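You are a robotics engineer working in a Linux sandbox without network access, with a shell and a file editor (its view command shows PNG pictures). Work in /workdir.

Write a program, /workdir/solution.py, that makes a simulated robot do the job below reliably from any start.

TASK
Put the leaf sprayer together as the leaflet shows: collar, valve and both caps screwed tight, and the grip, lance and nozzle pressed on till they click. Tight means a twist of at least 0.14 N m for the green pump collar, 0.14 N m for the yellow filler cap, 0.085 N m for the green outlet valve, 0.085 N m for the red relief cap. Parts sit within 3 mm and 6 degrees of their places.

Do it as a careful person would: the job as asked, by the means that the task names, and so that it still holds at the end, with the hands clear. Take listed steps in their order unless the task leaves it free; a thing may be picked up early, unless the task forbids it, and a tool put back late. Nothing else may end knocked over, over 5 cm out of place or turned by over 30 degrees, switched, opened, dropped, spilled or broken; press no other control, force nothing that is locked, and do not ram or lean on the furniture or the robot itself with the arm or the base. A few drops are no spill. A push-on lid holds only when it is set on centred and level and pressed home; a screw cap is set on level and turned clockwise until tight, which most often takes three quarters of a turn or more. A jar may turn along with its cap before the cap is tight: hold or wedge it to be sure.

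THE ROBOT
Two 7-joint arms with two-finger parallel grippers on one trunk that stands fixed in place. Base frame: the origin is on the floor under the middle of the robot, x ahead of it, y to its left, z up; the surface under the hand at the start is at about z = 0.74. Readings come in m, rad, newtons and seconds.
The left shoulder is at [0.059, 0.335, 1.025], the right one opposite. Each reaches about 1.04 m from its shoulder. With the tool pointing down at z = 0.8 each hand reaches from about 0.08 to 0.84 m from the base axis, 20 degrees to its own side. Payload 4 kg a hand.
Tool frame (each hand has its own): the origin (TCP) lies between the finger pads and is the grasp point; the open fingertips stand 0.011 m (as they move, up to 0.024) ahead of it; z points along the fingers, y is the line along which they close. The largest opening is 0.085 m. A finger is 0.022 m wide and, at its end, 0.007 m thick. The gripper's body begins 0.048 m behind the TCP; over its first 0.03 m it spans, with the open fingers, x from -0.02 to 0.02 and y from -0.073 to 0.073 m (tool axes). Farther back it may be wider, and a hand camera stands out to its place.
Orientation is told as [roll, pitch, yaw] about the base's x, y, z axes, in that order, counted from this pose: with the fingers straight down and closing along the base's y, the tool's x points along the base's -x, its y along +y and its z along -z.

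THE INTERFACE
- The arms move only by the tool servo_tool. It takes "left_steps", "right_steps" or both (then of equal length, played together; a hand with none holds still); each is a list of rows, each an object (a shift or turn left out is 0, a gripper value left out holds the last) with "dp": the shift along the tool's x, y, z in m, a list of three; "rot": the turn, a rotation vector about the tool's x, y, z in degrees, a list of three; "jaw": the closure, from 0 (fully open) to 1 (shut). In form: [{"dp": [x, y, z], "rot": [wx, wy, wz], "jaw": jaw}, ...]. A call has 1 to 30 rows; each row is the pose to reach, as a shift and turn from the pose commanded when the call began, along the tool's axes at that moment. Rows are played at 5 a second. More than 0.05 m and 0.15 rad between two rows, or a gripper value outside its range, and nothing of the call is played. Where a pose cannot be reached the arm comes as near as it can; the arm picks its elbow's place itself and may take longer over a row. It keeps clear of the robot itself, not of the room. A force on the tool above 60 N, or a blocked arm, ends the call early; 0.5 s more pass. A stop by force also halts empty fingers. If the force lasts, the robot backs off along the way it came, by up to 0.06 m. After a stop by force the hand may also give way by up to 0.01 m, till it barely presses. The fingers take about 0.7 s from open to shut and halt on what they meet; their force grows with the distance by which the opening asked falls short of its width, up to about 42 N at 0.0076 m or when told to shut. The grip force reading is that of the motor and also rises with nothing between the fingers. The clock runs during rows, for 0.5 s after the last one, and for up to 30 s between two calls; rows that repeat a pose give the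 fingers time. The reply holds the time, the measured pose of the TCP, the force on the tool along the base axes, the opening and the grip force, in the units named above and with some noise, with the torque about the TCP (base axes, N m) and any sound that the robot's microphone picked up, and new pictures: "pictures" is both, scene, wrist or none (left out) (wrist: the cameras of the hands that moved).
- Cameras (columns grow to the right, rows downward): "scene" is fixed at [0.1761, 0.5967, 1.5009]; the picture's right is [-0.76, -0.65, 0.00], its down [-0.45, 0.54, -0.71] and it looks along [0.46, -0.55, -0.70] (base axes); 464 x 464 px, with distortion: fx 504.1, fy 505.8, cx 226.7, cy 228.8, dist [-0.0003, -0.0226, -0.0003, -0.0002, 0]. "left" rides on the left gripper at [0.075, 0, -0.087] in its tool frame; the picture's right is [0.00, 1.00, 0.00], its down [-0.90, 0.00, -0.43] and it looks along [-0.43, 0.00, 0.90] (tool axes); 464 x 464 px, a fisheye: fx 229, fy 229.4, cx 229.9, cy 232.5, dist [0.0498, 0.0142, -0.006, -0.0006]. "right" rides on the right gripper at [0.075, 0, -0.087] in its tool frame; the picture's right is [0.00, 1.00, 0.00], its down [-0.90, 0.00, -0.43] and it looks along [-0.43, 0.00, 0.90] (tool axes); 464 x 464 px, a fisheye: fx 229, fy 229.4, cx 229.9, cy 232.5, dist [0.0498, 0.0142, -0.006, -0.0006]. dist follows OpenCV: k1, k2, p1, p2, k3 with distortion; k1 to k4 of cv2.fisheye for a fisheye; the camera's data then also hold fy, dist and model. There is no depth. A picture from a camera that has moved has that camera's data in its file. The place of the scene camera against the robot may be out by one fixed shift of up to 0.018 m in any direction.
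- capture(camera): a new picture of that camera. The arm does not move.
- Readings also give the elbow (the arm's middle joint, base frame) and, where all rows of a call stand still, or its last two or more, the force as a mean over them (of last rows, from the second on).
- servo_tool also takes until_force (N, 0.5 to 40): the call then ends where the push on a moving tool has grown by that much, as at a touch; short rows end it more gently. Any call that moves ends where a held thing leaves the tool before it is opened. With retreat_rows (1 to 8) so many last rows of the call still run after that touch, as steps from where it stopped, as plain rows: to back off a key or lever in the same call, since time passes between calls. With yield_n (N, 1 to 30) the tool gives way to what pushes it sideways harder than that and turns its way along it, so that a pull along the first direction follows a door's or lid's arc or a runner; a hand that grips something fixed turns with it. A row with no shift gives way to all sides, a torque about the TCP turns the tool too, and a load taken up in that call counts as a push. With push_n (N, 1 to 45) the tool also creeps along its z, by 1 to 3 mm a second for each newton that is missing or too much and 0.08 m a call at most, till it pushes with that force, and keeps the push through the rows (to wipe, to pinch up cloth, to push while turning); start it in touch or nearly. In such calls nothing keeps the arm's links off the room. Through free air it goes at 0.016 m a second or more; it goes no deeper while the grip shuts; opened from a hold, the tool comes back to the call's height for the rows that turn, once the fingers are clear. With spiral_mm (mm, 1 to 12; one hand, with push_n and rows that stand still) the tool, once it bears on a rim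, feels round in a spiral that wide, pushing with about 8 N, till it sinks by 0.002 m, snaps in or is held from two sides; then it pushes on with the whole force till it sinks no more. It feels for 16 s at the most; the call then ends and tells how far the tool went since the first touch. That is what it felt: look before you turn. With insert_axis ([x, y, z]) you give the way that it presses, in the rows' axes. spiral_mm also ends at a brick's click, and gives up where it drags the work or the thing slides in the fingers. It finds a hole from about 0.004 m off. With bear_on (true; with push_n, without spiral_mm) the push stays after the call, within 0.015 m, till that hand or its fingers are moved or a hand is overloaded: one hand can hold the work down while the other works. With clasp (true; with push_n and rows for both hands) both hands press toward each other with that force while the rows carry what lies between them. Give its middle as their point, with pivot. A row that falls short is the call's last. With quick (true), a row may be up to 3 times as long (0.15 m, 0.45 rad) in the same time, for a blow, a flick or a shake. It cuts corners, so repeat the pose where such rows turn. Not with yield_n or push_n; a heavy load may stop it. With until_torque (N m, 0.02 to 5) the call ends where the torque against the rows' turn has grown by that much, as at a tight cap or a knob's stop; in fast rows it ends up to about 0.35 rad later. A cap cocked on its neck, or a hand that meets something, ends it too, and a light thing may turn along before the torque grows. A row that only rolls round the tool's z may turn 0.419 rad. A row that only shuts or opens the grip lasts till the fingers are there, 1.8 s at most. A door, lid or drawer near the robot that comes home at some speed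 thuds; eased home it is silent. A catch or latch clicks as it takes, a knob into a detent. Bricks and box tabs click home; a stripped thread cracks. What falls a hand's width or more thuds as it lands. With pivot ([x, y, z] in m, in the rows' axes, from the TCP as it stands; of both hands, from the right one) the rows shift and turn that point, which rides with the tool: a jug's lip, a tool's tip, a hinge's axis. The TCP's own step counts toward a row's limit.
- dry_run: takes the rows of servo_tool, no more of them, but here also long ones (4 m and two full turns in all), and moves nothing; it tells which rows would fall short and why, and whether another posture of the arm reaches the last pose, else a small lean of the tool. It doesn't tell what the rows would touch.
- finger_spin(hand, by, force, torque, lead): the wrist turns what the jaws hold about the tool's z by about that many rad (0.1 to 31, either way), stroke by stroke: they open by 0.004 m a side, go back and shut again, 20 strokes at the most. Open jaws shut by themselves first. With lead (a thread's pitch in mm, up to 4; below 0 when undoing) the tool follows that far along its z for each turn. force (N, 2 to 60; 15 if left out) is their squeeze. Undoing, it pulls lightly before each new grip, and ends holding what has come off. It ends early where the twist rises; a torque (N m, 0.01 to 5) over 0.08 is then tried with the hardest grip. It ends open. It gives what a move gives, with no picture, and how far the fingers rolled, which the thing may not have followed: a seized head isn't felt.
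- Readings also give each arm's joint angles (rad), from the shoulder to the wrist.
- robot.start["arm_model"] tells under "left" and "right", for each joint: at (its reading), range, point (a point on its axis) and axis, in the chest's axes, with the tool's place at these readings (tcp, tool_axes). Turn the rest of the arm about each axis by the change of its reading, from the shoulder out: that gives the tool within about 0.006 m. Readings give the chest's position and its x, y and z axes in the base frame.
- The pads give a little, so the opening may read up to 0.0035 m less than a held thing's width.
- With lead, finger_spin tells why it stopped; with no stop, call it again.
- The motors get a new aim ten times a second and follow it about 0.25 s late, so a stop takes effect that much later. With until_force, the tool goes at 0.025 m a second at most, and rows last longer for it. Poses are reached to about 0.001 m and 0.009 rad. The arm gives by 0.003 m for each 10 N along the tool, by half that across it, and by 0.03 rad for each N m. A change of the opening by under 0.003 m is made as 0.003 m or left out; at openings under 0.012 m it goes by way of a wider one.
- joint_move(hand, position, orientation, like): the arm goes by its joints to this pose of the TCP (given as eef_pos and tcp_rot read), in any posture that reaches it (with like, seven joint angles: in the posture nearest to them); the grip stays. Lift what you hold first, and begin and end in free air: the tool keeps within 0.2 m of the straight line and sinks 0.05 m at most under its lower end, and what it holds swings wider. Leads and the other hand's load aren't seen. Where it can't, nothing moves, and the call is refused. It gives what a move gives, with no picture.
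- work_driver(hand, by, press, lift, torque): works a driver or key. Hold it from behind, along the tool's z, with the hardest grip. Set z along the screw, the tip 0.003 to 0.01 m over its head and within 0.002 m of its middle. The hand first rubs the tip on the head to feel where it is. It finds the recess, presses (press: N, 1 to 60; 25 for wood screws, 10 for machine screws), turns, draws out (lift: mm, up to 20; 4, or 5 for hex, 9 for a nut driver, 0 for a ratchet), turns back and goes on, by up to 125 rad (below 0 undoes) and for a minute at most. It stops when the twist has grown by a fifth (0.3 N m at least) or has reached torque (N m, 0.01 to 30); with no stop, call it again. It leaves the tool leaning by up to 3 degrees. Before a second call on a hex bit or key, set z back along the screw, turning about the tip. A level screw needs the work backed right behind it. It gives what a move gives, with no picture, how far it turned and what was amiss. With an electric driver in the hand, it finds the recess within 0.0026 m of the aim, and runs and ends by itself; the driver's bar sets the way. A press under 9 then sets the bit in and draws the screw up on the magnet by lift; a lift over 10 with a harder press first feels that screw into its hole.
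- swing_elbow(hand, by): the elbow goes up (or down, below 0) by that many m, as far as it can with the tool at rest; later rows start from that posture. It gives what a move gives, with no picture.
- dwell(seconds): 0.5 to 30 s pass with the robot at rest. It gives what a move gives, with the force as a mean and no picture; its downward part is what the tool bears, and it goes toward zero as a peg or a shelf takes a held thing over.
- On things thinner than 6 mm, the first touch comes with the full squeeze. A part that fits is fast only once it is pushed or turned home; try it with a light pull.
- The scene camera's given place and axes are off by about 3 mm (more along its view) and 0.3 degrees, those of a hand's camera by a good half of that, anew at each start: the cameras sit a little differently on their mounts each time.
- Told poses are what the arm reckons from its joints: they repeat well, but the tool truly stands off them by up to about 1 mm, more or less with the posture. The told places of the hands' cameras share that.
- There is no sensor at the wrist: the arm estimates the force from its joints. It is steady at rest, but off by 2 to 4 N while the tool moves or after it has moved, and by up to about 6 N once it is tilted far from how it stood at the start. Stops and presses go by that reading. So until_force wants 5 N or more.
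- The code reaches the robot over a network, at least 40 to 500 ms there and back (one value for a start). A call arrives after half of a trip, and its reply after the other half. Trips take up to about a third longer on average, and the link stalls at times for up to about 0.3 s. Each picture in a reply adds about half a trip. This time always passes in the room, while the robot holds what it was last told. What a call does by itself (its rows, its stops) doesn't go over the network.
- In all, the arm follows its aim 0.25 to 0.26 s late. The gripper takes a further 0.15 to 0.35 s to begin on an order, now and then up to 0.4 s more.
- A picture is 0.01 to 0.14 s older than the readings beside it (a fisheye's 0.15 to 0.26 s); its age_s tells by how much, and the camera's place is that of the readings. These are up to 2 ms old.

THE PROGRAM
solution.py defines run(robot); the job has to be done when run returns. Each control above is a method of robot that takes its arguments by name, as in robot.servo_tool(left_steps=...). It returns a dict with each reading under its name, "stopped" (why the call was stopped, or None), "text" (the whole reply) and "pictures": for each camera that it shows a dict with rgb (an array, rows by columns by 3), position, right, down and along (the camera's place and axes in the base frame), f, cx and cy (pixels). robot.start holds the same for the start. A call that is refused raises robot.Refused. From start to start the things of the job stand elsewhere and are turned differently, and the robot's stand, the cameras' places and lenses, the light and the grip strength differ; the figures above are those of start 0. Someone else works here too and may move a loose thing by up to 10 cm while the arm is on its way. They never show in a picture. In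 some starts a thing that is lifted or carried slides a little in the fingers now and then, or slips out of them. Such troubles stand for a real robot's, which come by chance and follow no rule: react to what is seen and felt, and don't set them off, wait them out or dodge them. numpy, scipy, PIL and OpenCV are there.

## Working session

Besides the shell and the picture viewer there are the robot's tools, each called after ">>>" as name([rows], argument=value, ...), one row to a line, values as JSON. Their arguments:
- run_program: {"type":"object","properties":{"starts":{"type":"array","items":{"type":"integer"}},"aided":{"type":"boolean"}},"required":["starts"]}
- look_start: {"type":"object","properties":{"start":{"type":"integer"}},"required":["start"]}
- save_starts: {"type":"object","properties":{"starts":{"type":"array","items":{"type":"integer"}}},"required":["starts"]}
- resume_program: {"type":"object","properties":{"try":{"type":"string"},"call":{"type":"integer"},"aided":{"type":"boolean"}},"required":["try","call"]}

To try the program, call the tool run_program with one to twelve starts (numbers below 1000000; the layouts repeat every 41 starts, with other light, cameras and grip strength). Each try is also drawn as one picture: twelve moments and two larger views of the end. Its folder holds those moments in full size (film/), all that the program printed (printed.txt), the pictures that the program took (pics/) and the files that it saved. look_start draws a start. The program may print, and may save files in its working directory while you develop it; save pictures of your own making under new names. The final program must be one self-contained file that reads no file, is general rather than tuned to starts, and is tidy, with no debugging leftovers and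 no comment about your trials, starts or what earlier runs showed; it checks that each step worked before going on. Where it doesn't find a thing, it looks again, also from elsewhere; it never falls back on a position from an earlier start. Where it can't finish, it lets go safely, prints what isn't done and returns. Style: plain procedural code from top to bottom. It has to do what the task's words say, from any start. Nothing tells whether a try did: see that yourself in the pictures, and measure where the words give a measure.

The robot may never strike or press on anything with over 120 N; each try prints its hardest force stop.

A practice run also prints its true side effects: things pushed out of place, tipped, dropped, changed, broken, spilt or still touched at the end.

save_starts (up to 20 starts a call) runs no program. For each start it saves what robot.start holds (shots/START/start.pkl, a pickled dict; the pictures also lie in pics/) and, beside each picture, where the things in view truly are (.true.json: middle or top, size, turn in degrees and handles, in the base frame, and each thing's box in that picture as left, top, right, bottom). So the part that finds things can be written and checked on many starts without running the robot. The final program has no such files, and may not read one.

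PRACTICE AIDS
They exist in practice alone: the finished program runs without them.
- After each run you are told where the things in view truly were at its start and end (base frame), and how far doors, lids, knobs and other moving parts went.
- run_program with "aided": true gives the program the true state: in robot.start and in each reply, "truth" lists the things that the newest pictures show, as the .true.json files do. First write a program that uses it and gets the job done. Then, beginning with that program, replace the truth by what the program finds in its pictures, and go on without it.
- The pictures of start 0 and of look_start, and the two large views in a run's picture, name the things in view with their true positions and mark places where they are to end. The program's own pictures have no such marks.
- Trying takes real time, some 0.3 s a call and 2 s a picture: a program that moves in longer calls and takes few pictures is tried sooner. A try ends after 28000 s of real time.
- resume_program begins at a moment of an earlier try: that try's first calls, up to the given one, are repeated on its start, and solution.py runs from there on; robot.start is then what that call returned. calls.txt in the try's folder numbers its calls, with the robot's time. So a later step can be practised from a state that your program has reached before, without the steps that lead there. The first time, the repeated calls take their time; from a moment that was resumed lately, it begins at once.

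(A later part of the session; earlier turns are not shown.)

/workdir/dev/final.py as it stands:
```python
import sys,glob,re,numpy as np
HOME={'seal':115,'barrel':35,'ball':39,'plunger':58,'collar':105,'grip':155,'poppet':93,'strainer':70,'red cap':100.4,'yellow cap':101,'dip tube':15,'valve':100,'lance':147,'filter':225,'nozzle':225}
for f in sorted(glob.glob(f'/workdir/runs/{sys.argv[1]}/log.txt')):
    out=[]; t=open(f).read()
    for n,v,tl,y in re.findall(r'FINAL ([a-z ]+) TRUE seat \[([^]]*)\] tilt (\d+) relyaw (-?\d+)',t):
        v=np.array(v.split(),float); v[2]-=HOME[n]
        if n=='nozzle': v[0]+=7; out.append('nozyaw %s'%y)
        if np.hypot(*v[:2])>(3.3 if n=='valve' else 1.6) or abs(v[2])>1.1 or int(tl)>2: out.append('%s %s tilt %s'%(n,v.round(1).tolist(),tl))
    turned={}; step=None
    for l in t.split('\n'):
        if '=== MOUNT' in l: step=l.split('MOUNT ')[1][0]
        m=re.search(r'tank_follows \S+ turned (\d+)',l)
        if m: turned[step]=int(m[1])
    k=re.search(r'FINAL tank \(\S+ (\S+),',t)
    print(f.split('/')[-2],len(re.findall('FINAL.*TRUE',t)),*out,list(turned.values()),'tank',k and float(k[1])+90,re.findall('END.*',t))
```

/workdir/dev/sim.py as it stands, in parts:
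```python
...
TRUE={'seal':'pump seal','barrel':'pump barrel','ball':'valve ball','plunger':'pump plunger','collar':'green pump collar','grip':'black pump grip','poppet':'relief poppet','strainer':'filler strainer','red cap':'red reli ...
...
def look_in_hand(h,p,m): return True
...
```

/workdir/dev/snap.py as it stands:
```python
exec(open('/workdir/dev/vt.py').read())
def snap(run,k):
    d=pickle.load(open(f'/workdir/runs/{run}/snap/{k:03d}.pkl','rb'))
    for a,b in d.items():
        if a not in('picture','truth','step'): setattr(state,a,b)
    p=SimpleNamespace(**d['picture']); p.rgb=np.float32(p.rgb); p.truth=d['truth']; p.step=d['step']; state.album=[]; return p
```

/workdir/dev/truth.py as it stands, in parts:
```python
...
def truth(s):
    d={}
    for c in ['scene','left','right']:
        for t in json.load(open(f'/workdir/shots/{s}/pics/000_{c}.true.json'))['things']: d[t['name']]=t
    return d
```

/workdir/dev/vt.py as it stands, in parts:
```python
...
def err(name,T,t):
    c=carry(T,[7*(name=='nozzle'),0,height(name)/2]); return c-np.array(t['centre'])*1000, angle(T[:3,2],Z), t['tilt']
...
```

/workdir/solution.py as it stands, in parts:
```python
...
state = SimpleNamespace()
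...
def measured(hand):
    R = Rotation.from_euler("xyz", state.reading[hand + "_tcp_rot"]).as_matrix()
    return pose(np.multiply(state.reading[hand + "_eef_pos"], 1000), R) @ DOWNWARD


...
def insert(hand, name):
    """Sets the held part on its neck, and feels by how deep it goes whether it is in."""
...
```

```bash
cd /workdir; python dev/final.py '0[12][0-9]*' | awk '$1>="019"' | sed 's/.*tank \([-0-9.]*\).*/\1/' | sort -n | uniq -c; cat src/[a-z]_*.py > /tmp/final.py; python -m pyflakes /tmp/final.py 2>&1 | head; awk 'length>120{print FILENAME": "FNR}' src/*.py; wc /tmp/final.py; grep -n "#" /tmp/final.py | cut -c1-160; du -sh runs; df -h /workdir | tail -1
```

```text
      1 -30.0
      1 -24.0
      3 -23.0
      2 -22.0
      6 -21.0
     10 -20.0
     14 -19.0
     12 -18.0
      6 -17.0
      7 -16.0
      4 -15.0
      1 -14.0
      3 -13.0
      1 -10.0
      1 -6.0
      1 -5.0
      1 -3.0
python3.13: No module named pyflakes
 2012 13412 97424 /tmp/final.py
23:JOINT_STIFFNESS = 1.16e6  # N mm per rad
28:SHELF_FRONT, SHELF_BOTTOM = 555, 1450  # no nearer and no lower than this are the shelf and the lamp over the table
29:CRUISING_HEIGHTS = np.array([125, 160, 200, 240, 280, 302, 340])  # above the table
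30:HOVER, PUSH = 16, 50  # how high above its neck a part is looked at; how far one is pushed out of a tight spot
31:THREAD_LEAD, FREE_TURN = 3, 700  # mm a turn; the degrees that a cap goes before it begins to bind
32:TANK_WEIGHT, TANK_HOLD = 3, 0.018  # N; the twist in N m that friction holds the tank against, for each N on it
34:# The stands that the board has for some of the parts, from its middle: x, y, radius, height.
39:# The tank's necks: x, y, and their turned sections as for the parts.
45:# The parts in the leaflet's order.
46:#   sections: turned sections (from z, to z, radius[, radius at the upper end]); colours: one for each section
47:#   holes: rims (z, radius) in the end faces
48:#   width, bands: the opening at which the fingers hold it, and the stretches of its axis where they may
49:#   neck, mouth, rest: where it goes, the height at which it meets its partner, the height at which it comes to rest
50:#   drop: how far it may fall when it is let go; home: its height once it is screwed or pressed on
51:#   twist: the least twist in N m, for those that are screwed on
87:# The nozzle's spout points along its x: the height of the spout's axis, and its sections.
90:# The valve's button: how far it stands out from the axis, from z, to z.
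93:# Colours by hue, saturation and value against the tank's white: a shade has the colour where all terms are above 0.
110:# ---------------------------------------------------------------- geometry
174:# A solid is a row: its pose (3 x 4), its three half sizes, and 1 for a cylinder or 0 for a box.
253:# ---------------------------------------------------------------- the hand and the arm
305:    from_body = min(np.hypot(*wrist(T)[:2]), np.hypot(w[0], w[1] + 2 * SHOULDER[1]))  # the trunk and the other shoulder
332:# ---------------------------------------------------------------- what stands on the table
425:# ---------------------------------------------------------------- moving
724:# ---------------------------------------------------------------- seeing
950:# ---------------------------------------------------------------- finding things in pictures
1179:# ---------------------------------------------------------------- looking round
1360:# ---------------------------------------------------------------- choosing grasps
1620:# ---------------------------------------------------------------- handling the parts
1761:# ---------------------------------------------------------------- setting the parts on
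1870:# ---------------------------------------------------------------- screwing
1950:# ---------------------------------------------------------------- the job
12G	runs
/dev/vda        252G   14G   68G  17% /
```

```bash
cd /workdir; python dev/final.py '0[12][0-9]*' | awk '$1>="019"' | grep "tank -\(30\|24\|23\)"; r=$(python dev/final.py '0[12][0-9]*' | awk '$1>="019"' | grep "tank -30" | cut -d' ' -f1); grep "MOUNT\|TROUBLE in\|tank_follows [1-9]" runs/$r/log.txt | cut -c1-130 | head -60; cat runs/$r/printed.txt
```

```text
019_start10 15 ball [0.8, 1.6, 0.0] tilt 5 grip [0.2, -2.0, -0.1] tilt 1 nozyaw -1 [725, 742, 726, 743] tank -23.0 ['END real 2528 cpu 135']
019_start33 15 ball [-1.4, -1.1, 0.0] tilt 8 nozyaw -5 [724, 728, 724, 720] tank -30.0 ['END real 2353 cpu 121']
023_start49 15 nozyaw -2 [730, 738, 727, 711] tank -23.0 ['END real 2601 cpu 173']
025_start46 15 ball [-2.1, -0.1, 0.0] tilt 23 nozyaw 0 [726, 736, 726, 742] tank -24.0 ['END real 2421 cpu 136']
025_start47 15 ball [-0.1, 1.2, 0.0] tilt 5 grip [0.2, -2.0, -0.1] tilt 1 nozyaw 1 nozzle [-1.5, -0.8, 0.4] tilt 5 [725, 727, 726, 722] tank -23.0 ['END real 2661 cpu 132']
  60.1 === MOUNT seal call 32
 107.5 === MOUNT barrel call 43
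 132.5 === MOUNT ball call 54
 159.4 === MOUNT plunger call 66
 200.2 === MOUNT collar call 85
 207.6  TROUBLE in take the collar was not where it had been
 218.8 === MOUNT collar call 95
 328.6   tank_follows 3.1 turned 724 rel (-6.0, -93.0, 104.9) cpu 0.1
 332.9 === MOUNT grip call 158
 397.0 === MOUNT poppet call 184
 493.8 === MOUNT strainer call 244
 520.2 === MOUNT red cap call 257
 671.0   tank_follows 4.1 turned 728 rel (-129.0, -112.0, 100.4) cpu 0.2
 675.2 === MOUNT yellow cap call 353
 789.8   tank_follows 3.1 turned 724 rel (50.0, -115.0, 100.9) cpu 0.3
 794.2 === MOUNT dip tube call 418
 819.2 === MOUNT valve call 429
 933.0   tank_follows 4.0 turned 720 rel (13.0, -119.0, 99.9) cpu 0.3
 937.2 === MOUNT lance call 490
 967.9 === MOUNT filter call 504
 994.7 === MOUNT nozzle call 516
Trouble: the collar was not where it had been
The sprayer is put together.
```

```bash
cd /workdir; sed -n '/MOUNT poppet/,/MOUNT yellow/p' runs/019_start33/log.txt | grep "MOUNT\|track_tank\|lower\|feel_for\|look_in" | cut -c1-170 | head -50; echo; python - <<'E'
import glob,re,numpy as np
# the tank's turn gained in each step
rows=[]
for f in sorted(glob.glob('runs/02[0-6]*/log.txt')):
    step=None; yaw={}; last=0
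    for l in open(f):
        m=re.search(r'=== MOUNT (.*) call',l)
        if m: step=m[1]
        m=re.search(r'track_tank True sup \S+ at \[[^]]*\] (\S+)',l)
        if m and step: yaw[step]=yaw.get(step,0)+float(m[1])-last; last=float(m[1])
    rows.append(yaw)
for s in rows[0]:
    v=np.array([r.get(s,0) for r in rows]); print('%-12s mean %.1f min %.1f max %.1f'%(s,v.mean(),v.min(),v.max()))
E
```

```text
 397.0 === MOUNT poppet call 184
 412.2  look_in_hand sup 0.54 moved [-1.   0.1 -0.7] [ -0.3 -13.2   0.3] err [-0.6 -3.2 -0.4] tilt 13/0 | before err [ 0.3  0.2 -0.9] tilt 0/0
 413.9  look_in_hand sup 0.61 moved [ 0.2 -0.   0. ] [-0. -0. -0.] err [-1.3 -2.9 -1. ] tilt 0/13 | before err [-1.4 -3.1 -1.1] tilt 0/13
 413.9  track_tank True sup 0.82 at [ 653.7 -149.7  748.7] -3.2 err [-1.6 -0.2  0.1] -0.2 cpu 0.1
 416.9  lower z 109.9 cpu 0.0
 416.9  > feel_for_hole right
 422.8  feel_for_hole [-0.4 -2.3 -0. ] cpu 0.0
 424.3  lower z 100.9 cpu 0.0
 424.3  > feel_for_hole right
 435.6  feel_for_hole None cpu 0.0
 437.9  look_in_hand sup 0.68 moved [-0.4 -0.1 -0. ] [-0.  -0.1  0. ] err [-0.5 -3.4 -1.5] tilt 0/8 | before err [-0.3 -3.  -1.3] tilt 0/8
 437.9  track_tank False sup 0.25 at [ 653.7 -149.7  748.7] -3.2 err [14.5 -2.5  0.1] 10.8 cpu 0.1
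 440.2   track_tank False sup 0.16 at [ 653.7 -149.7  748.7] -3.2 err [30.2 -9.1  0.1] 13.8 cpu 0.1
 450.1  look_in_hand sup 0.57 moved [-0.2 -0.2 -0. ] [ 0. -0.  0.] err [-1.3 -3.6 -1. ] tilt 0/8 | before err [-1.1 -3.5 -0.9] tilt 0/8
 452.8  lower z 110.0 cpu 0.0
 452.8  > feel_for_hole right
 464.2  feel_for_hole None cpu 0.0
 466.5  look_in_hand sup 0.60 moved [ 0.1 -0.4  0. ] [0. 0. 0.] err [-1.6 -2.4 -0.6] tilt 0/8 | before err [-1.3 -2.7 -0.6] tilt 0/8
 466.5  track_tank True sup 0.79 at [ 624.7 -138.2  748.5] -17.2 err [-0.8  0.4 -0.1] -0.2 cpu 0.1
 469.4  lower z 110.1 cpu 0.0
 469.4  > feel_for_hole right
 475.6  feel_for_hole [-0.4 -2.3 -0. ] cpu 0.0
 477.2  lower z 95.5 cpu 0.0
 480.0  track_tank True sup 0.76 at [ 625.8 -136.8  748.6] -17.3 err [ 0.3  0.9 -0. ] -0.3 cpu 0.1
 493.8 === MOUNT strainer call 244
 509.9  look_in_hand sup 0.56 moved [0.6 0.1 0. ] [-0.   0.3 -0. ] err [ 0.2 -0.5  0. ] tilt 0/0 | before err [-0.5 -0.2 -0.1] tilt 0/0
 509.9  track_tank True sup 0.77 at [ 626.3 -137.2  748.6] -17.2 err [ 0.8  0.4 -0. ] -0.2 cpu 0.1
 513.0  lower z 109.3 cpu 0.0
 513.0  > feel_for_hole right
 514.5  feel_for_hole [-0.5 -0.7 -0. ] cpu 0.0
 517.4  lower z 70.8 cpu 0.0
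 520.2  track_tank True sup 0.68 at [ 625.6 -137.3  748.3] -17.4 err [ 0.2 -0.7 -0.3] -0.4 cpu 0.1
 520.2 === MOUNT red cap call 257
 539.0  look_in_hand sup 0.89 moved [0.4 0.3 0. ] [-0. -0. -0.] err [-0.3 -0.3 -0.5] tilt 0/1 | before err [-0.3  0.2 -0.7] tilt 0/1
 539.0  track_tank True sup 0.71 at [ 626.2 -137.6  748.8] -17.8 err [ 0.7 -1.   0.2] -0.8 cpu 0.1
 542.8  lower z 105.6 cpu 0.0
 545.5  track_tank True sup 0.76 at [ 626.2 -137.8  748.6] -17.6 err [-0.3 -1.2  0. ] -0.6 cpu 0.1
 552.7  track_tank True sup 0.76 at [ 625.8 -137.   748.1] -17.6 err [-0.7 -0.4 -0.5] -0.6 cpu 0.1
 561.6   track_tank True sup 0.22 at [ 625.3 -137.1  747.8] -17.3 err [-0.1 -0.5 -0.8] -0.3 cpu 1.2
 568.9  track_tank True sup 0.71 at [ 625.3 -137.5  748.4] -17.7 err [-0.1 -0.9 -0.2] -0.7 cpu 0.1
 576.5   track_tank True sup 0.21 at [ 625.  -137.5  748. ] -17.4 err [-0.5 -0.8 -0.6] -0.4 cpu 1.1
 583.8  track_tank True sup 0.70 at [ 625.  -137.3  748.3] -17.7 err [-0.5 -0.7 -0.3] -0.7 cpu 0.1
 590.9   track_tank True sup 0.23 at [ 624.9 -137.4  747.9] -17.3 err [-0.5 -0.8 -0.7] -0.3 cpu 1.2
 598.3  track_tank True sup 0.69 at [ 625.2 -137.3  748.2] -17.7 err [-0.3 -0.7 -0.4] -0.7 cpu 0.1
 605.9   track_tank True sup 0.23 at [ 624.5 -137.4  747.7] -17.3 err [-0.9 -0.8 -0.9] -0.3 cpu 1.2
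 613.2  track_tank True sup 0.70 at [ 624.6 -137.3  748.2] -17.7 err [-0.8 -0.7 -0.4] -0.7 cpu 0.1
 620.6   track_tank True sup 0.22 at [ 624.  -137.3  747.9] -17.3 err [-0.4 -0.7 -0.7] -0.3 cpu 1.1
 627.9  track_tank True sup 0.69 at [ 624.  -137.6  748.2] -17.6 err [-0.4  0.  -0.4] -0.6 cpu 0.1
 635.1   track_tank True sup 0.22 at [ 623.5 -137.5  747.9] -17.2 err [-0.9  0.1 -0.7] -0.2 cpu 1.2
 642.4  track_tank True sup 0.70 at [ 623.6 -137.5  748.4] -17.6 err [-0.8  0.1 -0.2] -0.6 cpu 0.1

seal         mean -0.1 min -0.7 max 0.3
barrel       mean -0.1 min -0.5 max 0.3
ball         mean 0.0 min -0.8 max 0.3
plunger      mean -0.0 min -0.6 max 0.5
collar       mean -4.8 min -7.3 max -2.3
grip         mean 0.1 min -0.6 max 0.9
poppet       mean 0.1 min -0.3 max 0.9
strainer     mean -0.2 min -3.9 max 0.5
red cap      mean -4.2 min -7.0 max 0.0
yellow cap   mean -4.4 min -7.0 max 0.0
dip tube     mean -0.2 min -0.8 max 0.5
valve        mean -4.2 min -7.2 max 0.0
lance        mean -0.0 min -0.7 max 0.6
filter       mean -0.0 min -0.6 max 0.9
nozzle       mean 0.1 min -0.8 max 1.0
```

```bash
cd /workdir; export OMP_NUM_THREADS=1 OPENBLAS_NUM_THREADS=1; cat src/[a-z]_*.py > solution.py; rm -rf /tmp/src_027; cp -r src /tmp/src_027; python -c "import solution; print('ok')"; rm -rf __pycache__; (python dev/sim.py 35 | cut -c1-400 &) ; python dev/sim.py 29 | cut -c1-400; sleep 5; cat > /tmp/z.py <<'E'
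import sys,glob; sys.path.insert(0,'/workdir/dev')
exec(open('/workdir/dev/snap.py').read())
for run,k in (('026_start70',152),('020_start3',152),('021_start16',153),('022_start40',60),('026_start62',148)):
    p=snap(run,k); h=p.hand; n=state.held[h][0]; look_in_hand(h,p,.16); print(run,n,err(n,measured(h)@state.held[h][1],p.truth[TRUE[n]]))
E
python /tmp/z.py; md5sum solution.py
```

```text
ok
== start 35
The sprayer is put together.
  tank [660.  -99.5] cpu 33 sim 665 jm 0 ['seal HIT -2.8', 'c:(0, 310)', 'strainer lean 80', 'r:(0, 100)', 'y:(0, 310)', 'valve WHIRL 0.6', 'v:(4, 160)', 'nozzle right lean 90']
== start 29
The sprayer is put together.
  tank [610.   50.5] cpu 36 sim 659 jm 1 ['seal HIT -2.8', 'barrel lean 68', 'c:(0, 320)', 'strainer lean 56', 'r:(0, 100)', 'y:(0, 320)', 'v:(0, 310)', 'nozzle left lean 90']
026_start70 nozzle (array([0.87, 3.  , 0.6 ]), np.float64(0.033088501810960666), 0)
020_start3 nozzle (array([-0.37,  0.36, -5.2 ]), np.float64(0.4291522530667015), 1)
021_start16 nozzle (array([-0.29,  3.42,  1.12]), np.float64(4.766093054489505), 4)
022_start40 red cap (array([ 0.91, -1.06, -1.12]), np.float64(0.29066740981209727), 0)
026_start62 nozzle (array([ 0.62,  0.9 , -0.03]), np.float64(0.25604579485657647), 1)
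bc96d34036b0fad43ce3e116a79c647e  solution.py
```

>>> run_program(starts=[101,102,103,104,105,106,107,108,109,110,111,112])

```text
start 101: the program ran to its end; ended at 1165 s after 528 calls; force stops 0; side effects: none; picture: runs/027_start101/film.png
truly, at the start (base frame, m): pump seal middle [0.448, 0.053, 0.75], turned 73.0 degrees; pump barrel middle [0.657, 0.399, 0.758], turned -12.0 degrees; valve ball middle [0.442, 0.172, 0.749], turned 92.0 degrees; pump plunger middle [0.67, 0.21, 0.803], turned -90.0 degrees; filler strainer middle [0.689, -0.505, 0.762], turned -4.0 degrees; dip tube middle [0.71, -0.4, 0.802], turned -90.0 degrees; nozzle filter middle [0.366, -0.22, 0.749], turned 107.0 degrees; relief poppet middle [0.466, 0.234, 0.763], turned 111.0 degrees; green pump collar middle [0.608, 0.214, 0.765], turned 115.0 degrees; black pump grip middle [0.738, 0.196, 0.763], turned -78.0 degrees; yellow filler cap middle [0.607, -0.472, 0.759], turned 70.0 degrees; green outlet valve middle [0.487, -0.224, 0.762], turned -156.0 degrees; brass lance middle [0.68, 0.29, 0.793], turned -90.0 degrees; orange nozzle middle [0.578, -0.26, 0.766], turned -90.0 degrees; red relief cap middle [0.55, -0.332, 0.763], turned -76.0 degrees; sprayer tank middle [0.61, -0.075, 0.81], turned -90.0 degrees
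truly, at the end (base frame, m): nozzle filter middle [0.643, -0.058, 0.983], turned 164.0 degrees; green pump collar middle [0.624, 0.008, 0.87], turned 58.0 degrees; black pump grip middle [0.624, 0.007, 0.918], turned -129.0 degrees; yellow filler cap middle [0.592, -0.105, 0.863], turned 73.0 degrees; green outlet valve middle [0.641, -0.057, 0.878], turned -103.0 degrees; brass lance middle [0.643, -0.058, 0.94], turned -98.0 degrees; orange nozzle middle [0.636, -0.056, 0.99], turned -107.0 degrees; red relief cap middle [0.574, -0.038, 0.863], turned -77.0 degrees; muslin middle [0.547, -0.643, 0.757], its own corners [[0.653, -0.579, 0.741], [0.612, -0.685, 0.741], [0.574, -0.785, 0.761], [0.4, -0.572, 0.741]], 38% lying open
Trouble: the ball lies otherwise than it seemed
Trouble: the strainer is not where it was
Trouble: no hand can take the strainer
The sprayer is put together.

start 102: the program ran to its end; ended at 1047 s after 495 calls; force stops 0; side effects: none; picture: runs/027_start102/film.png
truly, at the start (base frame, m): pump seal middle [0.532, 0.161, 0.753], turned -42.0 degrees; pump barrel middle [0.774, 0.228, 0.797], turned -5.0 degrees; valve ball middle [0.588, 0.409, 0.758], turned -153.0 degrees; pump plunger middle [0.72, 0.31, 0.803], turned -90.0 degrees; filler strainer middle [0.871, -0.14, 0.766], turned 80.0 degrees; dip tube middle [0.76, -0.3, 0.802], turned -90.0 degrees; nozzle filter middle [0.533, -0.341, 0.758], turned 107.0 degrees; relief poppet middle [0.573, 0.473, 0.754], turned -49.0 degrees; green pump collar middle [0.64, 0.338, 0.765], turned -16.0 degrees; black pump grip middle [0.655, 0.492, 0.755], turned 95.0 degrees; yellow filler cap middle [0.629, -0.397, 0.754], turned -115.0 degrees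; green outlet valve middle [0.536, -0.1, 0.762], turned 140.0 degrees; brass lance middle [0.73, 0.39, 0.793], turned -90.0 degrees; orange nozzle middle [0.675, -0.227, 0.759], turned -39.0 degrees; red relief cap middle [0.546, -0.291, 0.763], turned 118.0 degrees; sprayer tank middle [0.66, 0.025, 0.81], turned -90.0 degrees
truly, at the end (base frame, m): pump plunger middle [0.677, 0.104, 0.861], turned -169.0 degrees; nozzle filter middle [0.69, 0.037, 0.983], turned 165.0 degrees; green pump collar middle [0.677, 0.104, 0.87], turned -37.0 degrees; black pump grip middle [0.678, 0.105, 0.918], turned 1.0 degrees; yellow filler cap middle [0.634, -0.006, 0.863], turned -72.0 degrees; green outlet valve middle [0.687, 0.038, 0.878], turned -108.0 degrees; brass lance middle [0.69, 0.037, 0.94], turned -141.0 degrees; orange nozzle middle [0.683, 0.039, 0.991], turned -112.0 degrees; red relief cap middle [0.623, 0.063, 0.863], turned 112.0 degrees; muslin middle [0.596, -0.544, 0.757], its own corners [[0.703, -0.48, 0.741], [0.662, -0.585, 0.741], [0.623, -0.685, 0.761], [0.449, -0.472, 0.741]], 38% lying open
The sprayer is put together.

start 103: the program ran to its end; ended at 903 s after 504 calls; force stops 0; side effects: none; picture: runs/027_start103/film.png
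truly, at the start (base frame, m): pump seal middle [0.515, 0.066, 0.753], turned -107.0 degrees; pump barrel middle [0.776, -0.03, 0.797], turned 111.0 degrees; valve ball middle [0.569, 0.166, 0.758], turned -109.0 degrees; pump plunger middle [0.72, 0.21, 0.803], turned -90.0 degrees; filler strainer middle [0.761, -0.491, 0.766], turned -142.0 degrees; dip tube middle [0.76, -0.4, 0.802], turned -90.0 degrees; nozzle filter middle [0.486, -0.219, 0.749], turned 32.0 degrees; relief poppet middle [0.437, 0.148, 0.754], turned -154.0 degrees; green pump collar middle [0.62, 0.378, 0.757], turned 74.0 degrees; black pump grip middle [0.627, 0.086, 0.763], turned 93.0 degrees; yellow filler cap middle [0.609, -0.346, 0.762], turned -135.0 degrees; green outlet valve middle [0.535, -0.439, 0.762], turned 20.0 degrees; brass lance middle [0.73, 0.29, 0.793], turned -90.0 degrees; orange nozzle middle [0.667, -0.466, 0.752], turned -124.0 degrees; red relief cap middle [0.555, -0.172, 0.763], turned 145.0 degrees; sprayer tank middle [0.66, -0.075, 0.81], turned -90.0 degrees
truly, at the end (base frame, m): green pump collar middle [0.669, 0.0, 0.87], turned -33.0 degrees; black pump grip middle [0.669, -0.001, 0.918], turned 92.0 degrees; yellow filler cap middle [0.63, -0.111, 0.863], turned -134.0 degrees; green outlet valve middle [0.681, -0.066, 0.878], turned -111.0 degrees; brass lance middle [0.684, -0.067, 0.94], turned -145.0 degrees; orange nozzle middle [0.677, -0.064, 0.991], turned -108.0 degrees; red relief cap middle [0.616, -0.043, 0.863], turned -153.0 degrees; muslin middle [0.597, -0.643, 0.757], its own corners [[0.703, -0.579, 0.741], [0.662, -0.685, 0.741], [0.624, -0.785, 0.761], [0.45, -0.572, 0.741]], 38% lying open
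Trouble: the red cap is not where it was
The sprayer is put together.

start 104: the program ran to its end; ended at 1078 s after 546 calls; force stops 0; side effects: none; picture: runs/027_start104/film.png
truly, at the start (base frame, m): pump seal middle [0.477, -0.072, 0.753], turned 51.0 degrees; pump barrel middle [0.73, 0.328, 0.797], turned 80.0 degrees; valve ball middle [0.389, 0.202, 0.749], turned 14.0 degrees; pump plunger middle [0.67, 0.26, 0.803], turned -90.0 degrees; filler strainer middle [0.821, -0.257, 0.766], turned -155.0 degrees; dip tube middle [0.71, -0.35, 0.802], turned -90.0 degrees; nozzle filter middle [0.354, -0.087, 0.749], turned 42.0 degrees; relief poppet middle [0.525, 0.27, 0.763], turned 102.0 degrees; green pump collar middle [0.588, 0.437, 0.757], turned -130.0 degrees; black pump grip middle [0.614, 0.158, 0.763], turned -177.0 degrees; yellow filler cap middle [0.587, -0.396, 0.762], turned -122.0 degrees; green outlet valve middle [0.468, -0.305, 0.762], turned 109.0 degrees; brass lance middle [0.68, 0.34, 0.793], turned -90.0 degrees; orange nozzle middle [0.632, -0.293, 0.759], turned 117.0 degrees; red relief cap middle [0.491, -0.437, 0.755], turned -179.0 degrees; sprayer tank middle [0.61, -0.025, 0.81], turned -90.0 degrees
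truly, at the end (base frame, m): green pump collar middle [0.615, 0.059, 0.87], turned 141.0 degrees; black pump grip middle [0.615, 0.058, 0.918], turned 154.0 degrees; yellow filler cap middle [0.585, -0.055, 0.863], turned -78.0 degrees; brass lance middle [0.635, -0.006, 0.94], turned -96.0 degrees; orange nozzle middle [0.628, -0.004, 0.991], turned -105.0 degrees; red relief cap middle [0.565, 0.012, 0.863], turned -149.0 degrees; muslin middle [0.547, -0.593, 0.757], its own corners [[0.653, -0.529, 0.741], [0.612, -0.635, 0.741], [0.574, -0.735, 0.761], [0.4, -0.522, 0.741]], 38% lying open
Trouble: the red cap is not where it was
Trouble: the red cap does not come to its seat
Trouble: the red cap cannot be set down in this grasp
Trouble: the nozzle lies otherwise than it seemed
The sprayer is put together.

start 105: the program ran to its end; ended at 1009 s after 523 calls; force stops 0; side effects: none; picture: runs/027_start105/film.png
truly, at the start (base frame, m): pump seal middle [0.53, 0.15, 0.753], turned -155.0 degrees; pump barrel middle [0.774, 0.389, 0.797], turned 77.0 degrees; valve ball middle [0.527, 0.244, 0.758], turned -15.0 degrees; pump plunger middle [0.72, 0.26, 0.803], turned -90.0 degrees; filler strainer middle [0.774, -0.274, 0.775], turned -113.0 degrees; dip tube middle [0.76, -0.35, 0.802], turned -90.0 degrees; nozzle filter middle [0.543, -0.319, 0.758], turned 31.0 degrees; relief poppet middle [0.579, 0.213, 0.763], turned 126.0 degrees; green pump collar middle [0.659, 0.247, 0.765], turned 4.0 degrees; black pump grip middle [0.78, 0.254, 0.763], turned -64.0 degrees; yellow filler cap middle [0.644, -0.325, 0.762], turned -12.0 degrees; green outlet valve middle [0.584, -0.417, 0.753], turned -109.0 degrees;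 brass lance middle [0.73, 0.34, 0.793], turned -90.0 degrees; orange nozzle middle [0.605, -0.221, 0.759], turned 179.0 degrees; red relief cap middle [0.535, -0.204, 0.763], turned -98.0 degrees; sprayer tank middle [0.66, -0.025, 0.81], turned -90.0 degrees
truly, at the end (base frame, m): green pump collar middle [0.663, 0.057, 0.87], turned -36.0 degrees; black pump grip middle [0.664, 0.058, 0.918], turned -73.0 degrees; yellow filler cap middle [0.622, -0.053, 0.863], turned 23.0 degrees; green outlet valve middle [0.674, -0.009, 0.878], turned -94.0 degrees; brass lance middle [0.676, -0.01, 0.94], turned -130.0 degrees; orange nozzle middle [0.67, -0.007, 0.991], turned -110.0 degrees; red relief cap middle [0.609, 0.015, 0.863], turned -74.0 degrees; muslin middle [0.596, -0.594, 0.757], its own corners [[0.703, -0.53, 0.741], [0.662, -0.635, 0.741], [0.623, -0.735, 0.761], [0.449, -0.522, 0.741]], 38% lying open
The sprayer is put together.

start 106: the program ran to its end; ended at 973 s after 489 calls; force stops 0; side effects: none; picture: runs/027_start106/film.png
truly, at the start (base frame, m): pump seal middle [0.536, -0.181, 0.753], turned -166.0 degrees; pump barrel middle [0.765, -0.083, 0.797], turned 28.0 degrees; valve ball middle [0.55, 0.188, 0.758], turned 38.0 degrees; pump plunger middle [0.72, 0.16, 0.803], turned -90.0 degrees; filler strainer middle [0.861, -0.254, 0.762], turned 86.0 degrees; dip tube middle [0.76, -0.45, 0.802], turned -90.0 degrees; nozzle filter middle [0.514, -0.321, 0.758], turned 63.0 degrees; relief poppet middle [0.56, 0.151, 0.763], turned -166.0 degrees; green pump collar middle [0.75, 0.31, 0.763], turned 138.0 degrees; black pump grip middle [0.656, 0.338, 0.755], turned 61.0 degrees; yellow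 filler cap middle [0.641, -0.522, 0.759], turned 11.0 degrees; green outlet valve middle [0.533, -0.275, 0.762], turned -98.0 degrees; brass lance middle [0.73, 0.24, 0.793], turned -90.0 degrees; orange nozzle middle [0.628, -0.31, 0.766], turned -90.0 degrees; red relief cap middle [0.555, -0.539, 0.754], turned 165.0 degrees; sprayer tank middle [0.66, -0.125, 0.81], turned -90.0 degrees
truly, at the end (base frame, m): nozzle filter middle [0.69, -0.11, 0.983], turned 96.0 degrees; green pump collar middle [0.668, -0.045, 0.87], turned 39.0 degrees; black pump grip middle [0.667, -0.047, 0.918], turned 46.0 degrees; yellow filler cap middle [0.641, -0.16, 0.863], turned 30.0 degrees; green outlet valve middle [0.691, -0.108, 0.878], turned 152.0 degrees; orange nozzle middle [0.683, -0.109, 0.99], turned -104.0 degrees; red relief cap middle [0.619, -0.094, 0.863], turned 168.0 degrees; muslin middle [0.597, -0.693, 0.757], its own corners [[0.703, -0.629, 0.741], [0.662, -0.735, 0.741], [0.624, -0.835, 0.761], [0.45, -0.622, 0.741]], 38% lying open
The sprayer is put together.

start 107: the program ran to its end; ended at 1124 s after 539 calls; force stops 0; side effects: none; picture: runs/027_start107/film.png
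truly, at the start (base frame, m): pump seal middle [0.44, -0.07, 0.749], turned 132.0 degrees; pump barrel middle [0.574, 0.264, 0.797], turned -33.0 degrees; valve ball middle [0.46, 0.374, 0.749], turned -19.0 degrees; pump plunger middle [0.67, 0.21, 0.803], turned -90.0 degrees; filler strainer middle [0.78, -0.324, 0.766], turned -145.0 degrees; dip tube middle [0.71, -0.4, 0.802], turned -90.0 degrees; nozzle filter middle [0.44, -0.323, 0.749], turned 175.0 degrees; relief poppet middle [0.487, 0.27, 0.763], turned 149.0 degrees; green pump collar middle [0.592, 0.344, 0.765], turned -99.0 degrees; black pump grip middle [0.614, 0.103, 0.763], turned 14.0 degrees; yellow filler cap middle [0.572, -0.392, 0.762], turned 57.0 degrees; green outlet valve middle [0.424, -0.366, 0.753], turned 161.0 degrees; brass lance middle [0.68, 0.29, 0.793], turned -90.0 degrees; orange nozzle middle [0.611, -0.473, 0.75], turned 89.0 degrees; red relief cap middle [0.512, -0.491, 0.754], turned -83.0 degrees; sprayer tank middle [0.61, -0.075, 0.81], turned -90.0 degrees
truly, at the end (base frame, m): green pump collar middle [0.63, 0.004, 0.87], turned -178.0 degrees; black pump grip middle [0.632, 0.005, 0.918], turned -7.0 degrees; yellow filler cap middle [0.592, -0.107, 0.863], turned 97.0 degrees; green outlet valve middle [0.643, -0.062, 0.878], turned -98.0 degrees; brass lance middle [0.645, -0.062, 0.94], turned -110.0 degrees; orange nozzle middle [0.638, -0.06, 0.991], turned -109.0 degrees; red relief cap middle [0.577, -0.039, 0.863], turned -22.0 degrees; muslin middle [0.546, -0.644, 0.757], its own corners [[0.653, -0.58, 0.741], [0.612, -0.685, 0.741], [0.573, -0.785, 0.761], [0.399, -0.572, 0.741]], 38% lying open
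Trouble: the seal lies otherwise than it seemed
Trouble: the right hand was stopped on its way
Trouble: the strainer is not where it was
The sprayer is put together.

start 108: the program ran to its end; ended at 1005 s after 530 calls; force stops 0; side effects: none; picture: runs/027_start108/film.png
truly, at the start (base frame, m): pump seal middle [0.56, 0.07, 0.753], turned -90.0 degrees; pump barrel middle [0.754, 0.108, 0.797], turned -109.0 degrees; valve ball middle [0.375, 0.122, 0.749], turned 90.0 degrees; pump plunger middle [0.72, 0.16, 0.803], turned -90.0 degrees; filler strainer middle [0.86, -0.176, 0.762], turned -79.0 degrees; dip tube middle [0.76, -0.45, 0.802], turned -90.0 degrees; nozzle filter middle [0.525, -0.315, 0.758], turned 154.0 degrees; relief poppet middle [0.579, 0.258, 0.763], turned -127.0 degrees; green pump collar middle [0.772, 0.014, 0.765], turned 34.0 degrees; black pump grip middle [0.714, 0.29, 0.763], turned 117.0 degrees; yellow filler cap middle [0.669, -0.512, 0.76], turned -55.0 degrees; green outlet valve middle [0.474, -0.181, 0.756], turned 177.0 degrees; brass lance middle [0.73, 0.24, 0.793], turned -90.0 degrees; orange nozzle middle [0.653, -0.352, 0.759], turned 30.0 degrees; red relief cap middle [0.43, -0.245, 0.754], turned -50.0 degrees; sprayer tank middle [0.66, -0.125, 0.81], turned -90.0 degrees
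truly, at the end (base frame, m): pump plunger middle [0.68, -0.042, 0.861], turned 137.0 degrees; nozzle filter middle [0.7, -0.107, 0.983], turned 172.0 degrees; green pump collar middle [0.68, -0.042, 0.87], turned -9.0 degrees; black pump grip middle [0.679, -0.043, 0.918], turned 81.0 degrees; yellow filler cap middle [0.651, -0.156, 0.863], turned -35.0 degrees; green outlet valve middle [0.698, -0.108, 0.878], turned -65.0 degrees; orange nozzle middle [0.694, -0.105, 0.991], turned -104.0 degrees; red relief cap middle [0.631, -0.089, 0.863], turned -18.0 degrees; muslin middle [0.597, -0.693, 0.757], its own corners [[0.703, -0.629, 0.741], [0.662, -0.735, 0.741], [0.624, -0.835, 0.761], [0.45, -0.622, 0.741]], 38% lying open
Trouble: the right hand was stopped on its way
Trouble: the strainer cannot be set down in this grasp
Trouble: the strainer lies otherwise than it seemed
The sprayer is put together.

start 109: the program ran to its end; ended at 1010 s after 516 calls; force stops 0; side effects: none; picture: runs/027_start109/film.png
truly, at the start (base frame, m): pump seal middle [0.538, -0.069, 0.753], turned -136.0 degrees; pump barrel middle [0.723, 0.335, 0.797], turned -97.0 degrees; valve ball middle [0.566, 0.251, 0.758], turned 160.0 degrees; pump plunger middle [0.72, 0.21, 0.803], turned -90.0 degrees; filler strainer middle [0.809, -0.341, 0.775], turned -116.0 degrees; dip tube middle [0.76, -0.4, 0.802], turned -90.0 degrees; nozzle filter middle [0.489, -0.481, 0.749], turned 116.0 degrees; relief poppet middle [0.464, 0.161, 0.754], turned 106.0 degrees; green pump collar middle [0.64, 0.229, 0.765], turned 77.0 degrees; black pump grip middle [0.78, 0.166, 0.763], turned -166.0 degrees; yellow filler cap middle [0.68, -0.35,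 0.762], turned -90.0 degrees; green outlet valve middle [0.551, -0.422, 0.762], turned -20.0 degrees; brass lance middle [0.73, 0.29, 0.793], turned -90.0 degrees; orange nozzle middle [0.688, -0.424, 0.759], turned 5.0 degrees; red relief cap middle [0.538, -0.213, 0.763], turned 81.0 degrees; sprayer tank middle [0.66, -0.075, 0.81], turned -90.0 degrees
truly, at the end (base frame, m): nozzle filter middle [0.675, -0.056, 0.983], turned 60.0 degrees; green pump collar middle [0.663, 0.01, 0.87], turned 11.0 degrees; black pump grip middle [0.664, 0.011, 0.918], turned 162.0 degrees; yellow filler cap middle [0.62, -0.1, 0.863], turned -67.0 degrees; green outlet valve middle [0.677, -0.055, 0.878], turned 150.0 degrees; brass lance middle [0.675, -0.057, 0.94], turned -105.0 degrees; orange nozzle middle [0.669, -0.054, 0.991], turned -111.0 degrees; red relief cap middle [0.608, -0.031, 0.863], turned 44.0 degrees; muslin middle [0.597, -0.643, 0.757], its own corners [[0.703, -0.579, 0.741], [0.662, -0.685, 0.741], [0.624, -0.785, 0.761], [0.45, -0.572, 0.741]], 38% lying open
Trouble: the fingers met something on their way to the seal
The sprayer is put together.

start 110: the program ran to its end; ended at 846 s after 463 calls; force stops 0; side effects: none; picture: runs/027_start110/film.png
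truly, at the start (base frame, m): pump seal middle [0.545, -0.049, 0.753], turned 155.0 degrees; pump barrel middle [0.666, 0.225, 0.797], turned -108.0 degrees; valve ball middle [0.546, 0.221, 0.758], turned 119.0 degrees; pump plunger middle [0.72, 0.16, 0.803], turned -90.0 degrees; filler strainer middle [0.862, -0.339, 0.766], turned -161.0 degrees; dip tube middle [0.76, -0.45, 0.802], turned -90.0 degrees; nozzle filter middle [0.578, -0.308, 0.758], turned -141.0 degrees; relief poppet middle [0.436, 0.106, 0.754], turned -25.0 degrees; green pump collar middle [0.783, 0.272, 0.765], turned -177.0 degrees; black pump grip middle [0.64, 0.155, 0.763], turned 124.0 degrees; yellow filler cap middle [0.636, -0.461, 0.762], turned -20.0 degrees; green outlet valve middle [0.488, -0.324, 0.753], turned 154.0 degrees; brass lance middle [0.73, 0.24, 0.793], turned -90.0 degrees; orange nozzle middle [0.628, -0.31, 0.766], turned -90.0 degrees; red relief cap middle [0.56, -0.423, 0.763], turned 43.0 degrees; sprayer tank middle [0.66, -0.125, 0.81], turned -90.0 degrees
truly, at the end (base frame, m): nozzle filter middle [0.685, -0.108, 0.983], turned -116.0 degrees; green pump collar middle [0.669, -0.042, 0.87], turned 117.0 degrees; black pump grip middle [0.668, -0.042, 0.918], turned 103.0 degrees; yellow filler cap middle [0.632, -0.154, 0.863], turned 29.0 degrees; green outlet valve middle [0.682, -0.108, 0.878], turned -102.0 degrees; brass lance middle [0.685, -0.108, 0.94], turned -112.0 degrees; orange nozzle middle [0.678, -0.106, 0.991], turned -109.0 degrees; red relief cap middle [0.617, -0.085, 0.863], turned 87.0 degrees; muslin middle [0.597, -0.693, 0.757], its own corners [[0.703, -0.629, 0.741], [0.662, -0.735, 0.741], [0.624, -0.835, 0.761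], [0.45, -0.622, 0.741]], 38% lying open
The sprayer is put together.

start 111: the program ran to its end; ended at 1401 s after 564 calls; force stops 0; side effects: none; picture: runs/027_start111/film.png
truly, at the start (base frame, m): pump seal middle [0.436, 0.216, 0.744], turned -180.0 degrees; pump barrel middle [0.722, 0.499, 0.757], turned -13.0 degrees; valve ball middle [0.411, 0.324, 0.749], turned 159.0 degrees; pump plunger middle [0.67, 0.31, 0.803], turned -90.0 degrees; filler strainer middle [0.819, -0.151, 0.762], turned -58.0 degrees; dip tube middle [0.71, -0.3, 0.802], turned -90.0 degrees; nozzle filter middle [0.478, -0.348, 0.758], turned -8.0 degrees; relief poppet middle [0.515, 0.368, 0.763], turned 64.0 degrees; green pump collar middle [0.713, 0.2, 0.765], turned -5.0 degrees; black pump grip middle [0.595, 0.212, 0.763], turned -9.0 degrees; yellow filler cap middle [0.714, -0.398, 0.754], turned -63.0 degrees; green outlet valve middle [0.44, -0.07, 0.757], turned -111.0 degrees; brass lance middle [0.68, 0.39, 0.793], turned -90.0 degrees; orange nozzle middle [0.59, -0.194, 0.759], turned 5.0 degrees; red relief cap middle [0.447, -0.259, 0.759], turned 152.0 degrees; sprayer tank middle [0.61, 0.025, 0.81], turned -90.0 degrees
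truly, at the end (base frame, m): green pump collar middle [0.628, 0.127, 0.87], turned -45.0 degrees; black pump grip middle [0.627, 0.127, 0.918], turned -63.0 degrees; yellow filler cap middle [0.635, 0.009, 0.863], turned -26.0 degrees; green outlet valve middle [0.666, 0.073, 0.878], turned -148.0 degrees; brass lance middle [0.668, 0.071, 0.94], turned -176.0 degrees; orange nozzle middle [0.661, 0.071, 0.991], turned -87.0 degrees; red relief cap middle [0.596, 0.067, 0.863], turned -142.0 degrees; muslin middle [0.547, -0.543, 0.757], its own corners [[0.653, -0.479, 0.741], [0.612, -0.585, 0.741], [0.574, -0.685, 0.761], [0.4, -0.472, 0.741]], 38% lying open
Trouble: the seal cannot be set down in this grasp
Trouble: the seal cannot be set down in this grasp
Trouble: the seal cannot be set down in this grasp
Trouble: the seal cannot be set down in this grasp
Trouble: the seal cannot be set down in this grasp
Trouble: no hand can take the seal
Trouble: no hand can take the seal
Trouble: no hand can take the seal
Trouble: the nozzle lies otherwise than it seemed
Trouble: the nozzle lies otherwise than it seemed
The sprayer is put together.

start 112: the program ran to its end; ended at 1166 s after 523 calls; force stops 0; side effects: none; picture: runs/027_start112/film.png
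truly, at the start (base frame, m): pump seal middle [0.479, 0.09, 0.753], turned 133.0 degrees; pump barrel middle [0.737, 0.19, 0.797], turned 168.0 degrees; valve ball middle [0.508, 0.265, 0.758], turned -52.0 degrees; pump plunger middle [0.67, 0.31, 0.803], turned -90.0 degrees; filler strainer middle [0.781, -0.182, 0.766], turned -86.0 degrees; dip tube middle [0.71, -0.3, 0.802], turned -90.0 degrees; nozzle filter middle [0.492, -0.281, 0.758], turned -87.0 degrees; relief poppet middle [0.436, 0.299, 0.754], turned 114.0 degrees; green pump collar middle [0.705, 0.477, 0.757], turned 172.0 degrees; black pump grip middle [0.6, 0.407, 0.763], turned 169.0 degrees; yellow filler cap middle [0.612, -0.399, 0.754], turned -23.0 degrees; green outlet valve middle [0.444, -0.206, 0.754], turned -96.0 degrees; brass lance middle [0.68, 0.39, 0.793], turned -90.0 degrees; orange nozzle middle [0.566, -0.193, 0.759], turned -147.0 degrees; red relief cap middle [0.414, -0.065, 0.754], turned -10.0 degrees; sprayer tank middle [0.61, 0.025, 0.81], turned -90.0 degrees
truly, at the end (base frame, m): pump plunger middle [0.616, 0.104, 0.861], turned -175.0 degrees; green pump collar middle [0.616, 0.105, 0.87], turned 84.0 degrees; black pump grip middle [0.617, 0.104, 0.918], turned 92.0 degrees; yellow filler cap middle [0.582, -0.008, 0.863], turned 19.0 degrees; green outlet valve middle [0.632, 0.041, 0.878], turned -148.0 degrees; brass lance middle [0.633, 0.039, 0.94], turned -159.0 degrees; orange nozzle middle [0.627, 0.041, 0.991], turned -108.0 degrees; red relief cap middle [0.564, 0.06, 0.863], turned -41.0 degrees; muslin middle [0.546, -0.544, 0.757], its own corners [[0.653, -0.48, 0.741], [0.612, -0.585, 0.741], [0.573, -0.685, 0.761], [0.399, -0.472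, 0.741]], 38% lying open
Trouble: the strainer cannot be set down in this grasp
Trouble: the right hand was stopped on its way
Trouble: the strainer cannot be set down in this grasp
Trouble: the fingers missed the valve
The sprayer is put together.
```

```bash
cd /workdir; md5sum solution.py; wc -l solution.py src/*.py; ls runs | tail -30; ls runs/027_start111; cat runs/027_start111/printed.txt
```

```text
bc96d34036b0fad43ce3e116a79c647e  solution.py
  2012 solution.py
   107 src/a_const.py
   222 src/b_geom.py
    93 src/c_world.py
   299 src/d_motion.py
   226 src/e_vision.py
   229 src/f_find.py
   181 src/g_look.py
   260 src/h_plan.py
   395 src/i_steps.py
  4024 total
025_start46
025_start47
025_start48
025_start51
025_start52
025_start54
025_start64
025_start67
026_start55
026_start62
026_start70
026_start71
026_start74
026_start75
026_start76
026_start79
026_start80
026_start84
027_start101
027_start102
027_start103
027_start104
027_start105
027_start106
027_start107
027_start108
027_start109
027_start110
027_start111
027_start112
calls.txt
film
film.png
pics
printed.txt
solution.py
Trouble: the seal cannot be set down in this grasp
Trouble: the seal cannot be set down in this grasp
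Trouble: the seal cannot be set down in this grasp
Trouble: the seal cannot be set down in this grasp
Trouble: the seal cannot be set down in this grasp
Trouble: no hand can take the seal
Trouble: no hand can take the seal
Trouble: no hand can take the seal
Trouble: the nozzle lies otherwise than it seemed
Trouble: the nozzle lies otherwise than it seemed
The sprayer is put together.
```

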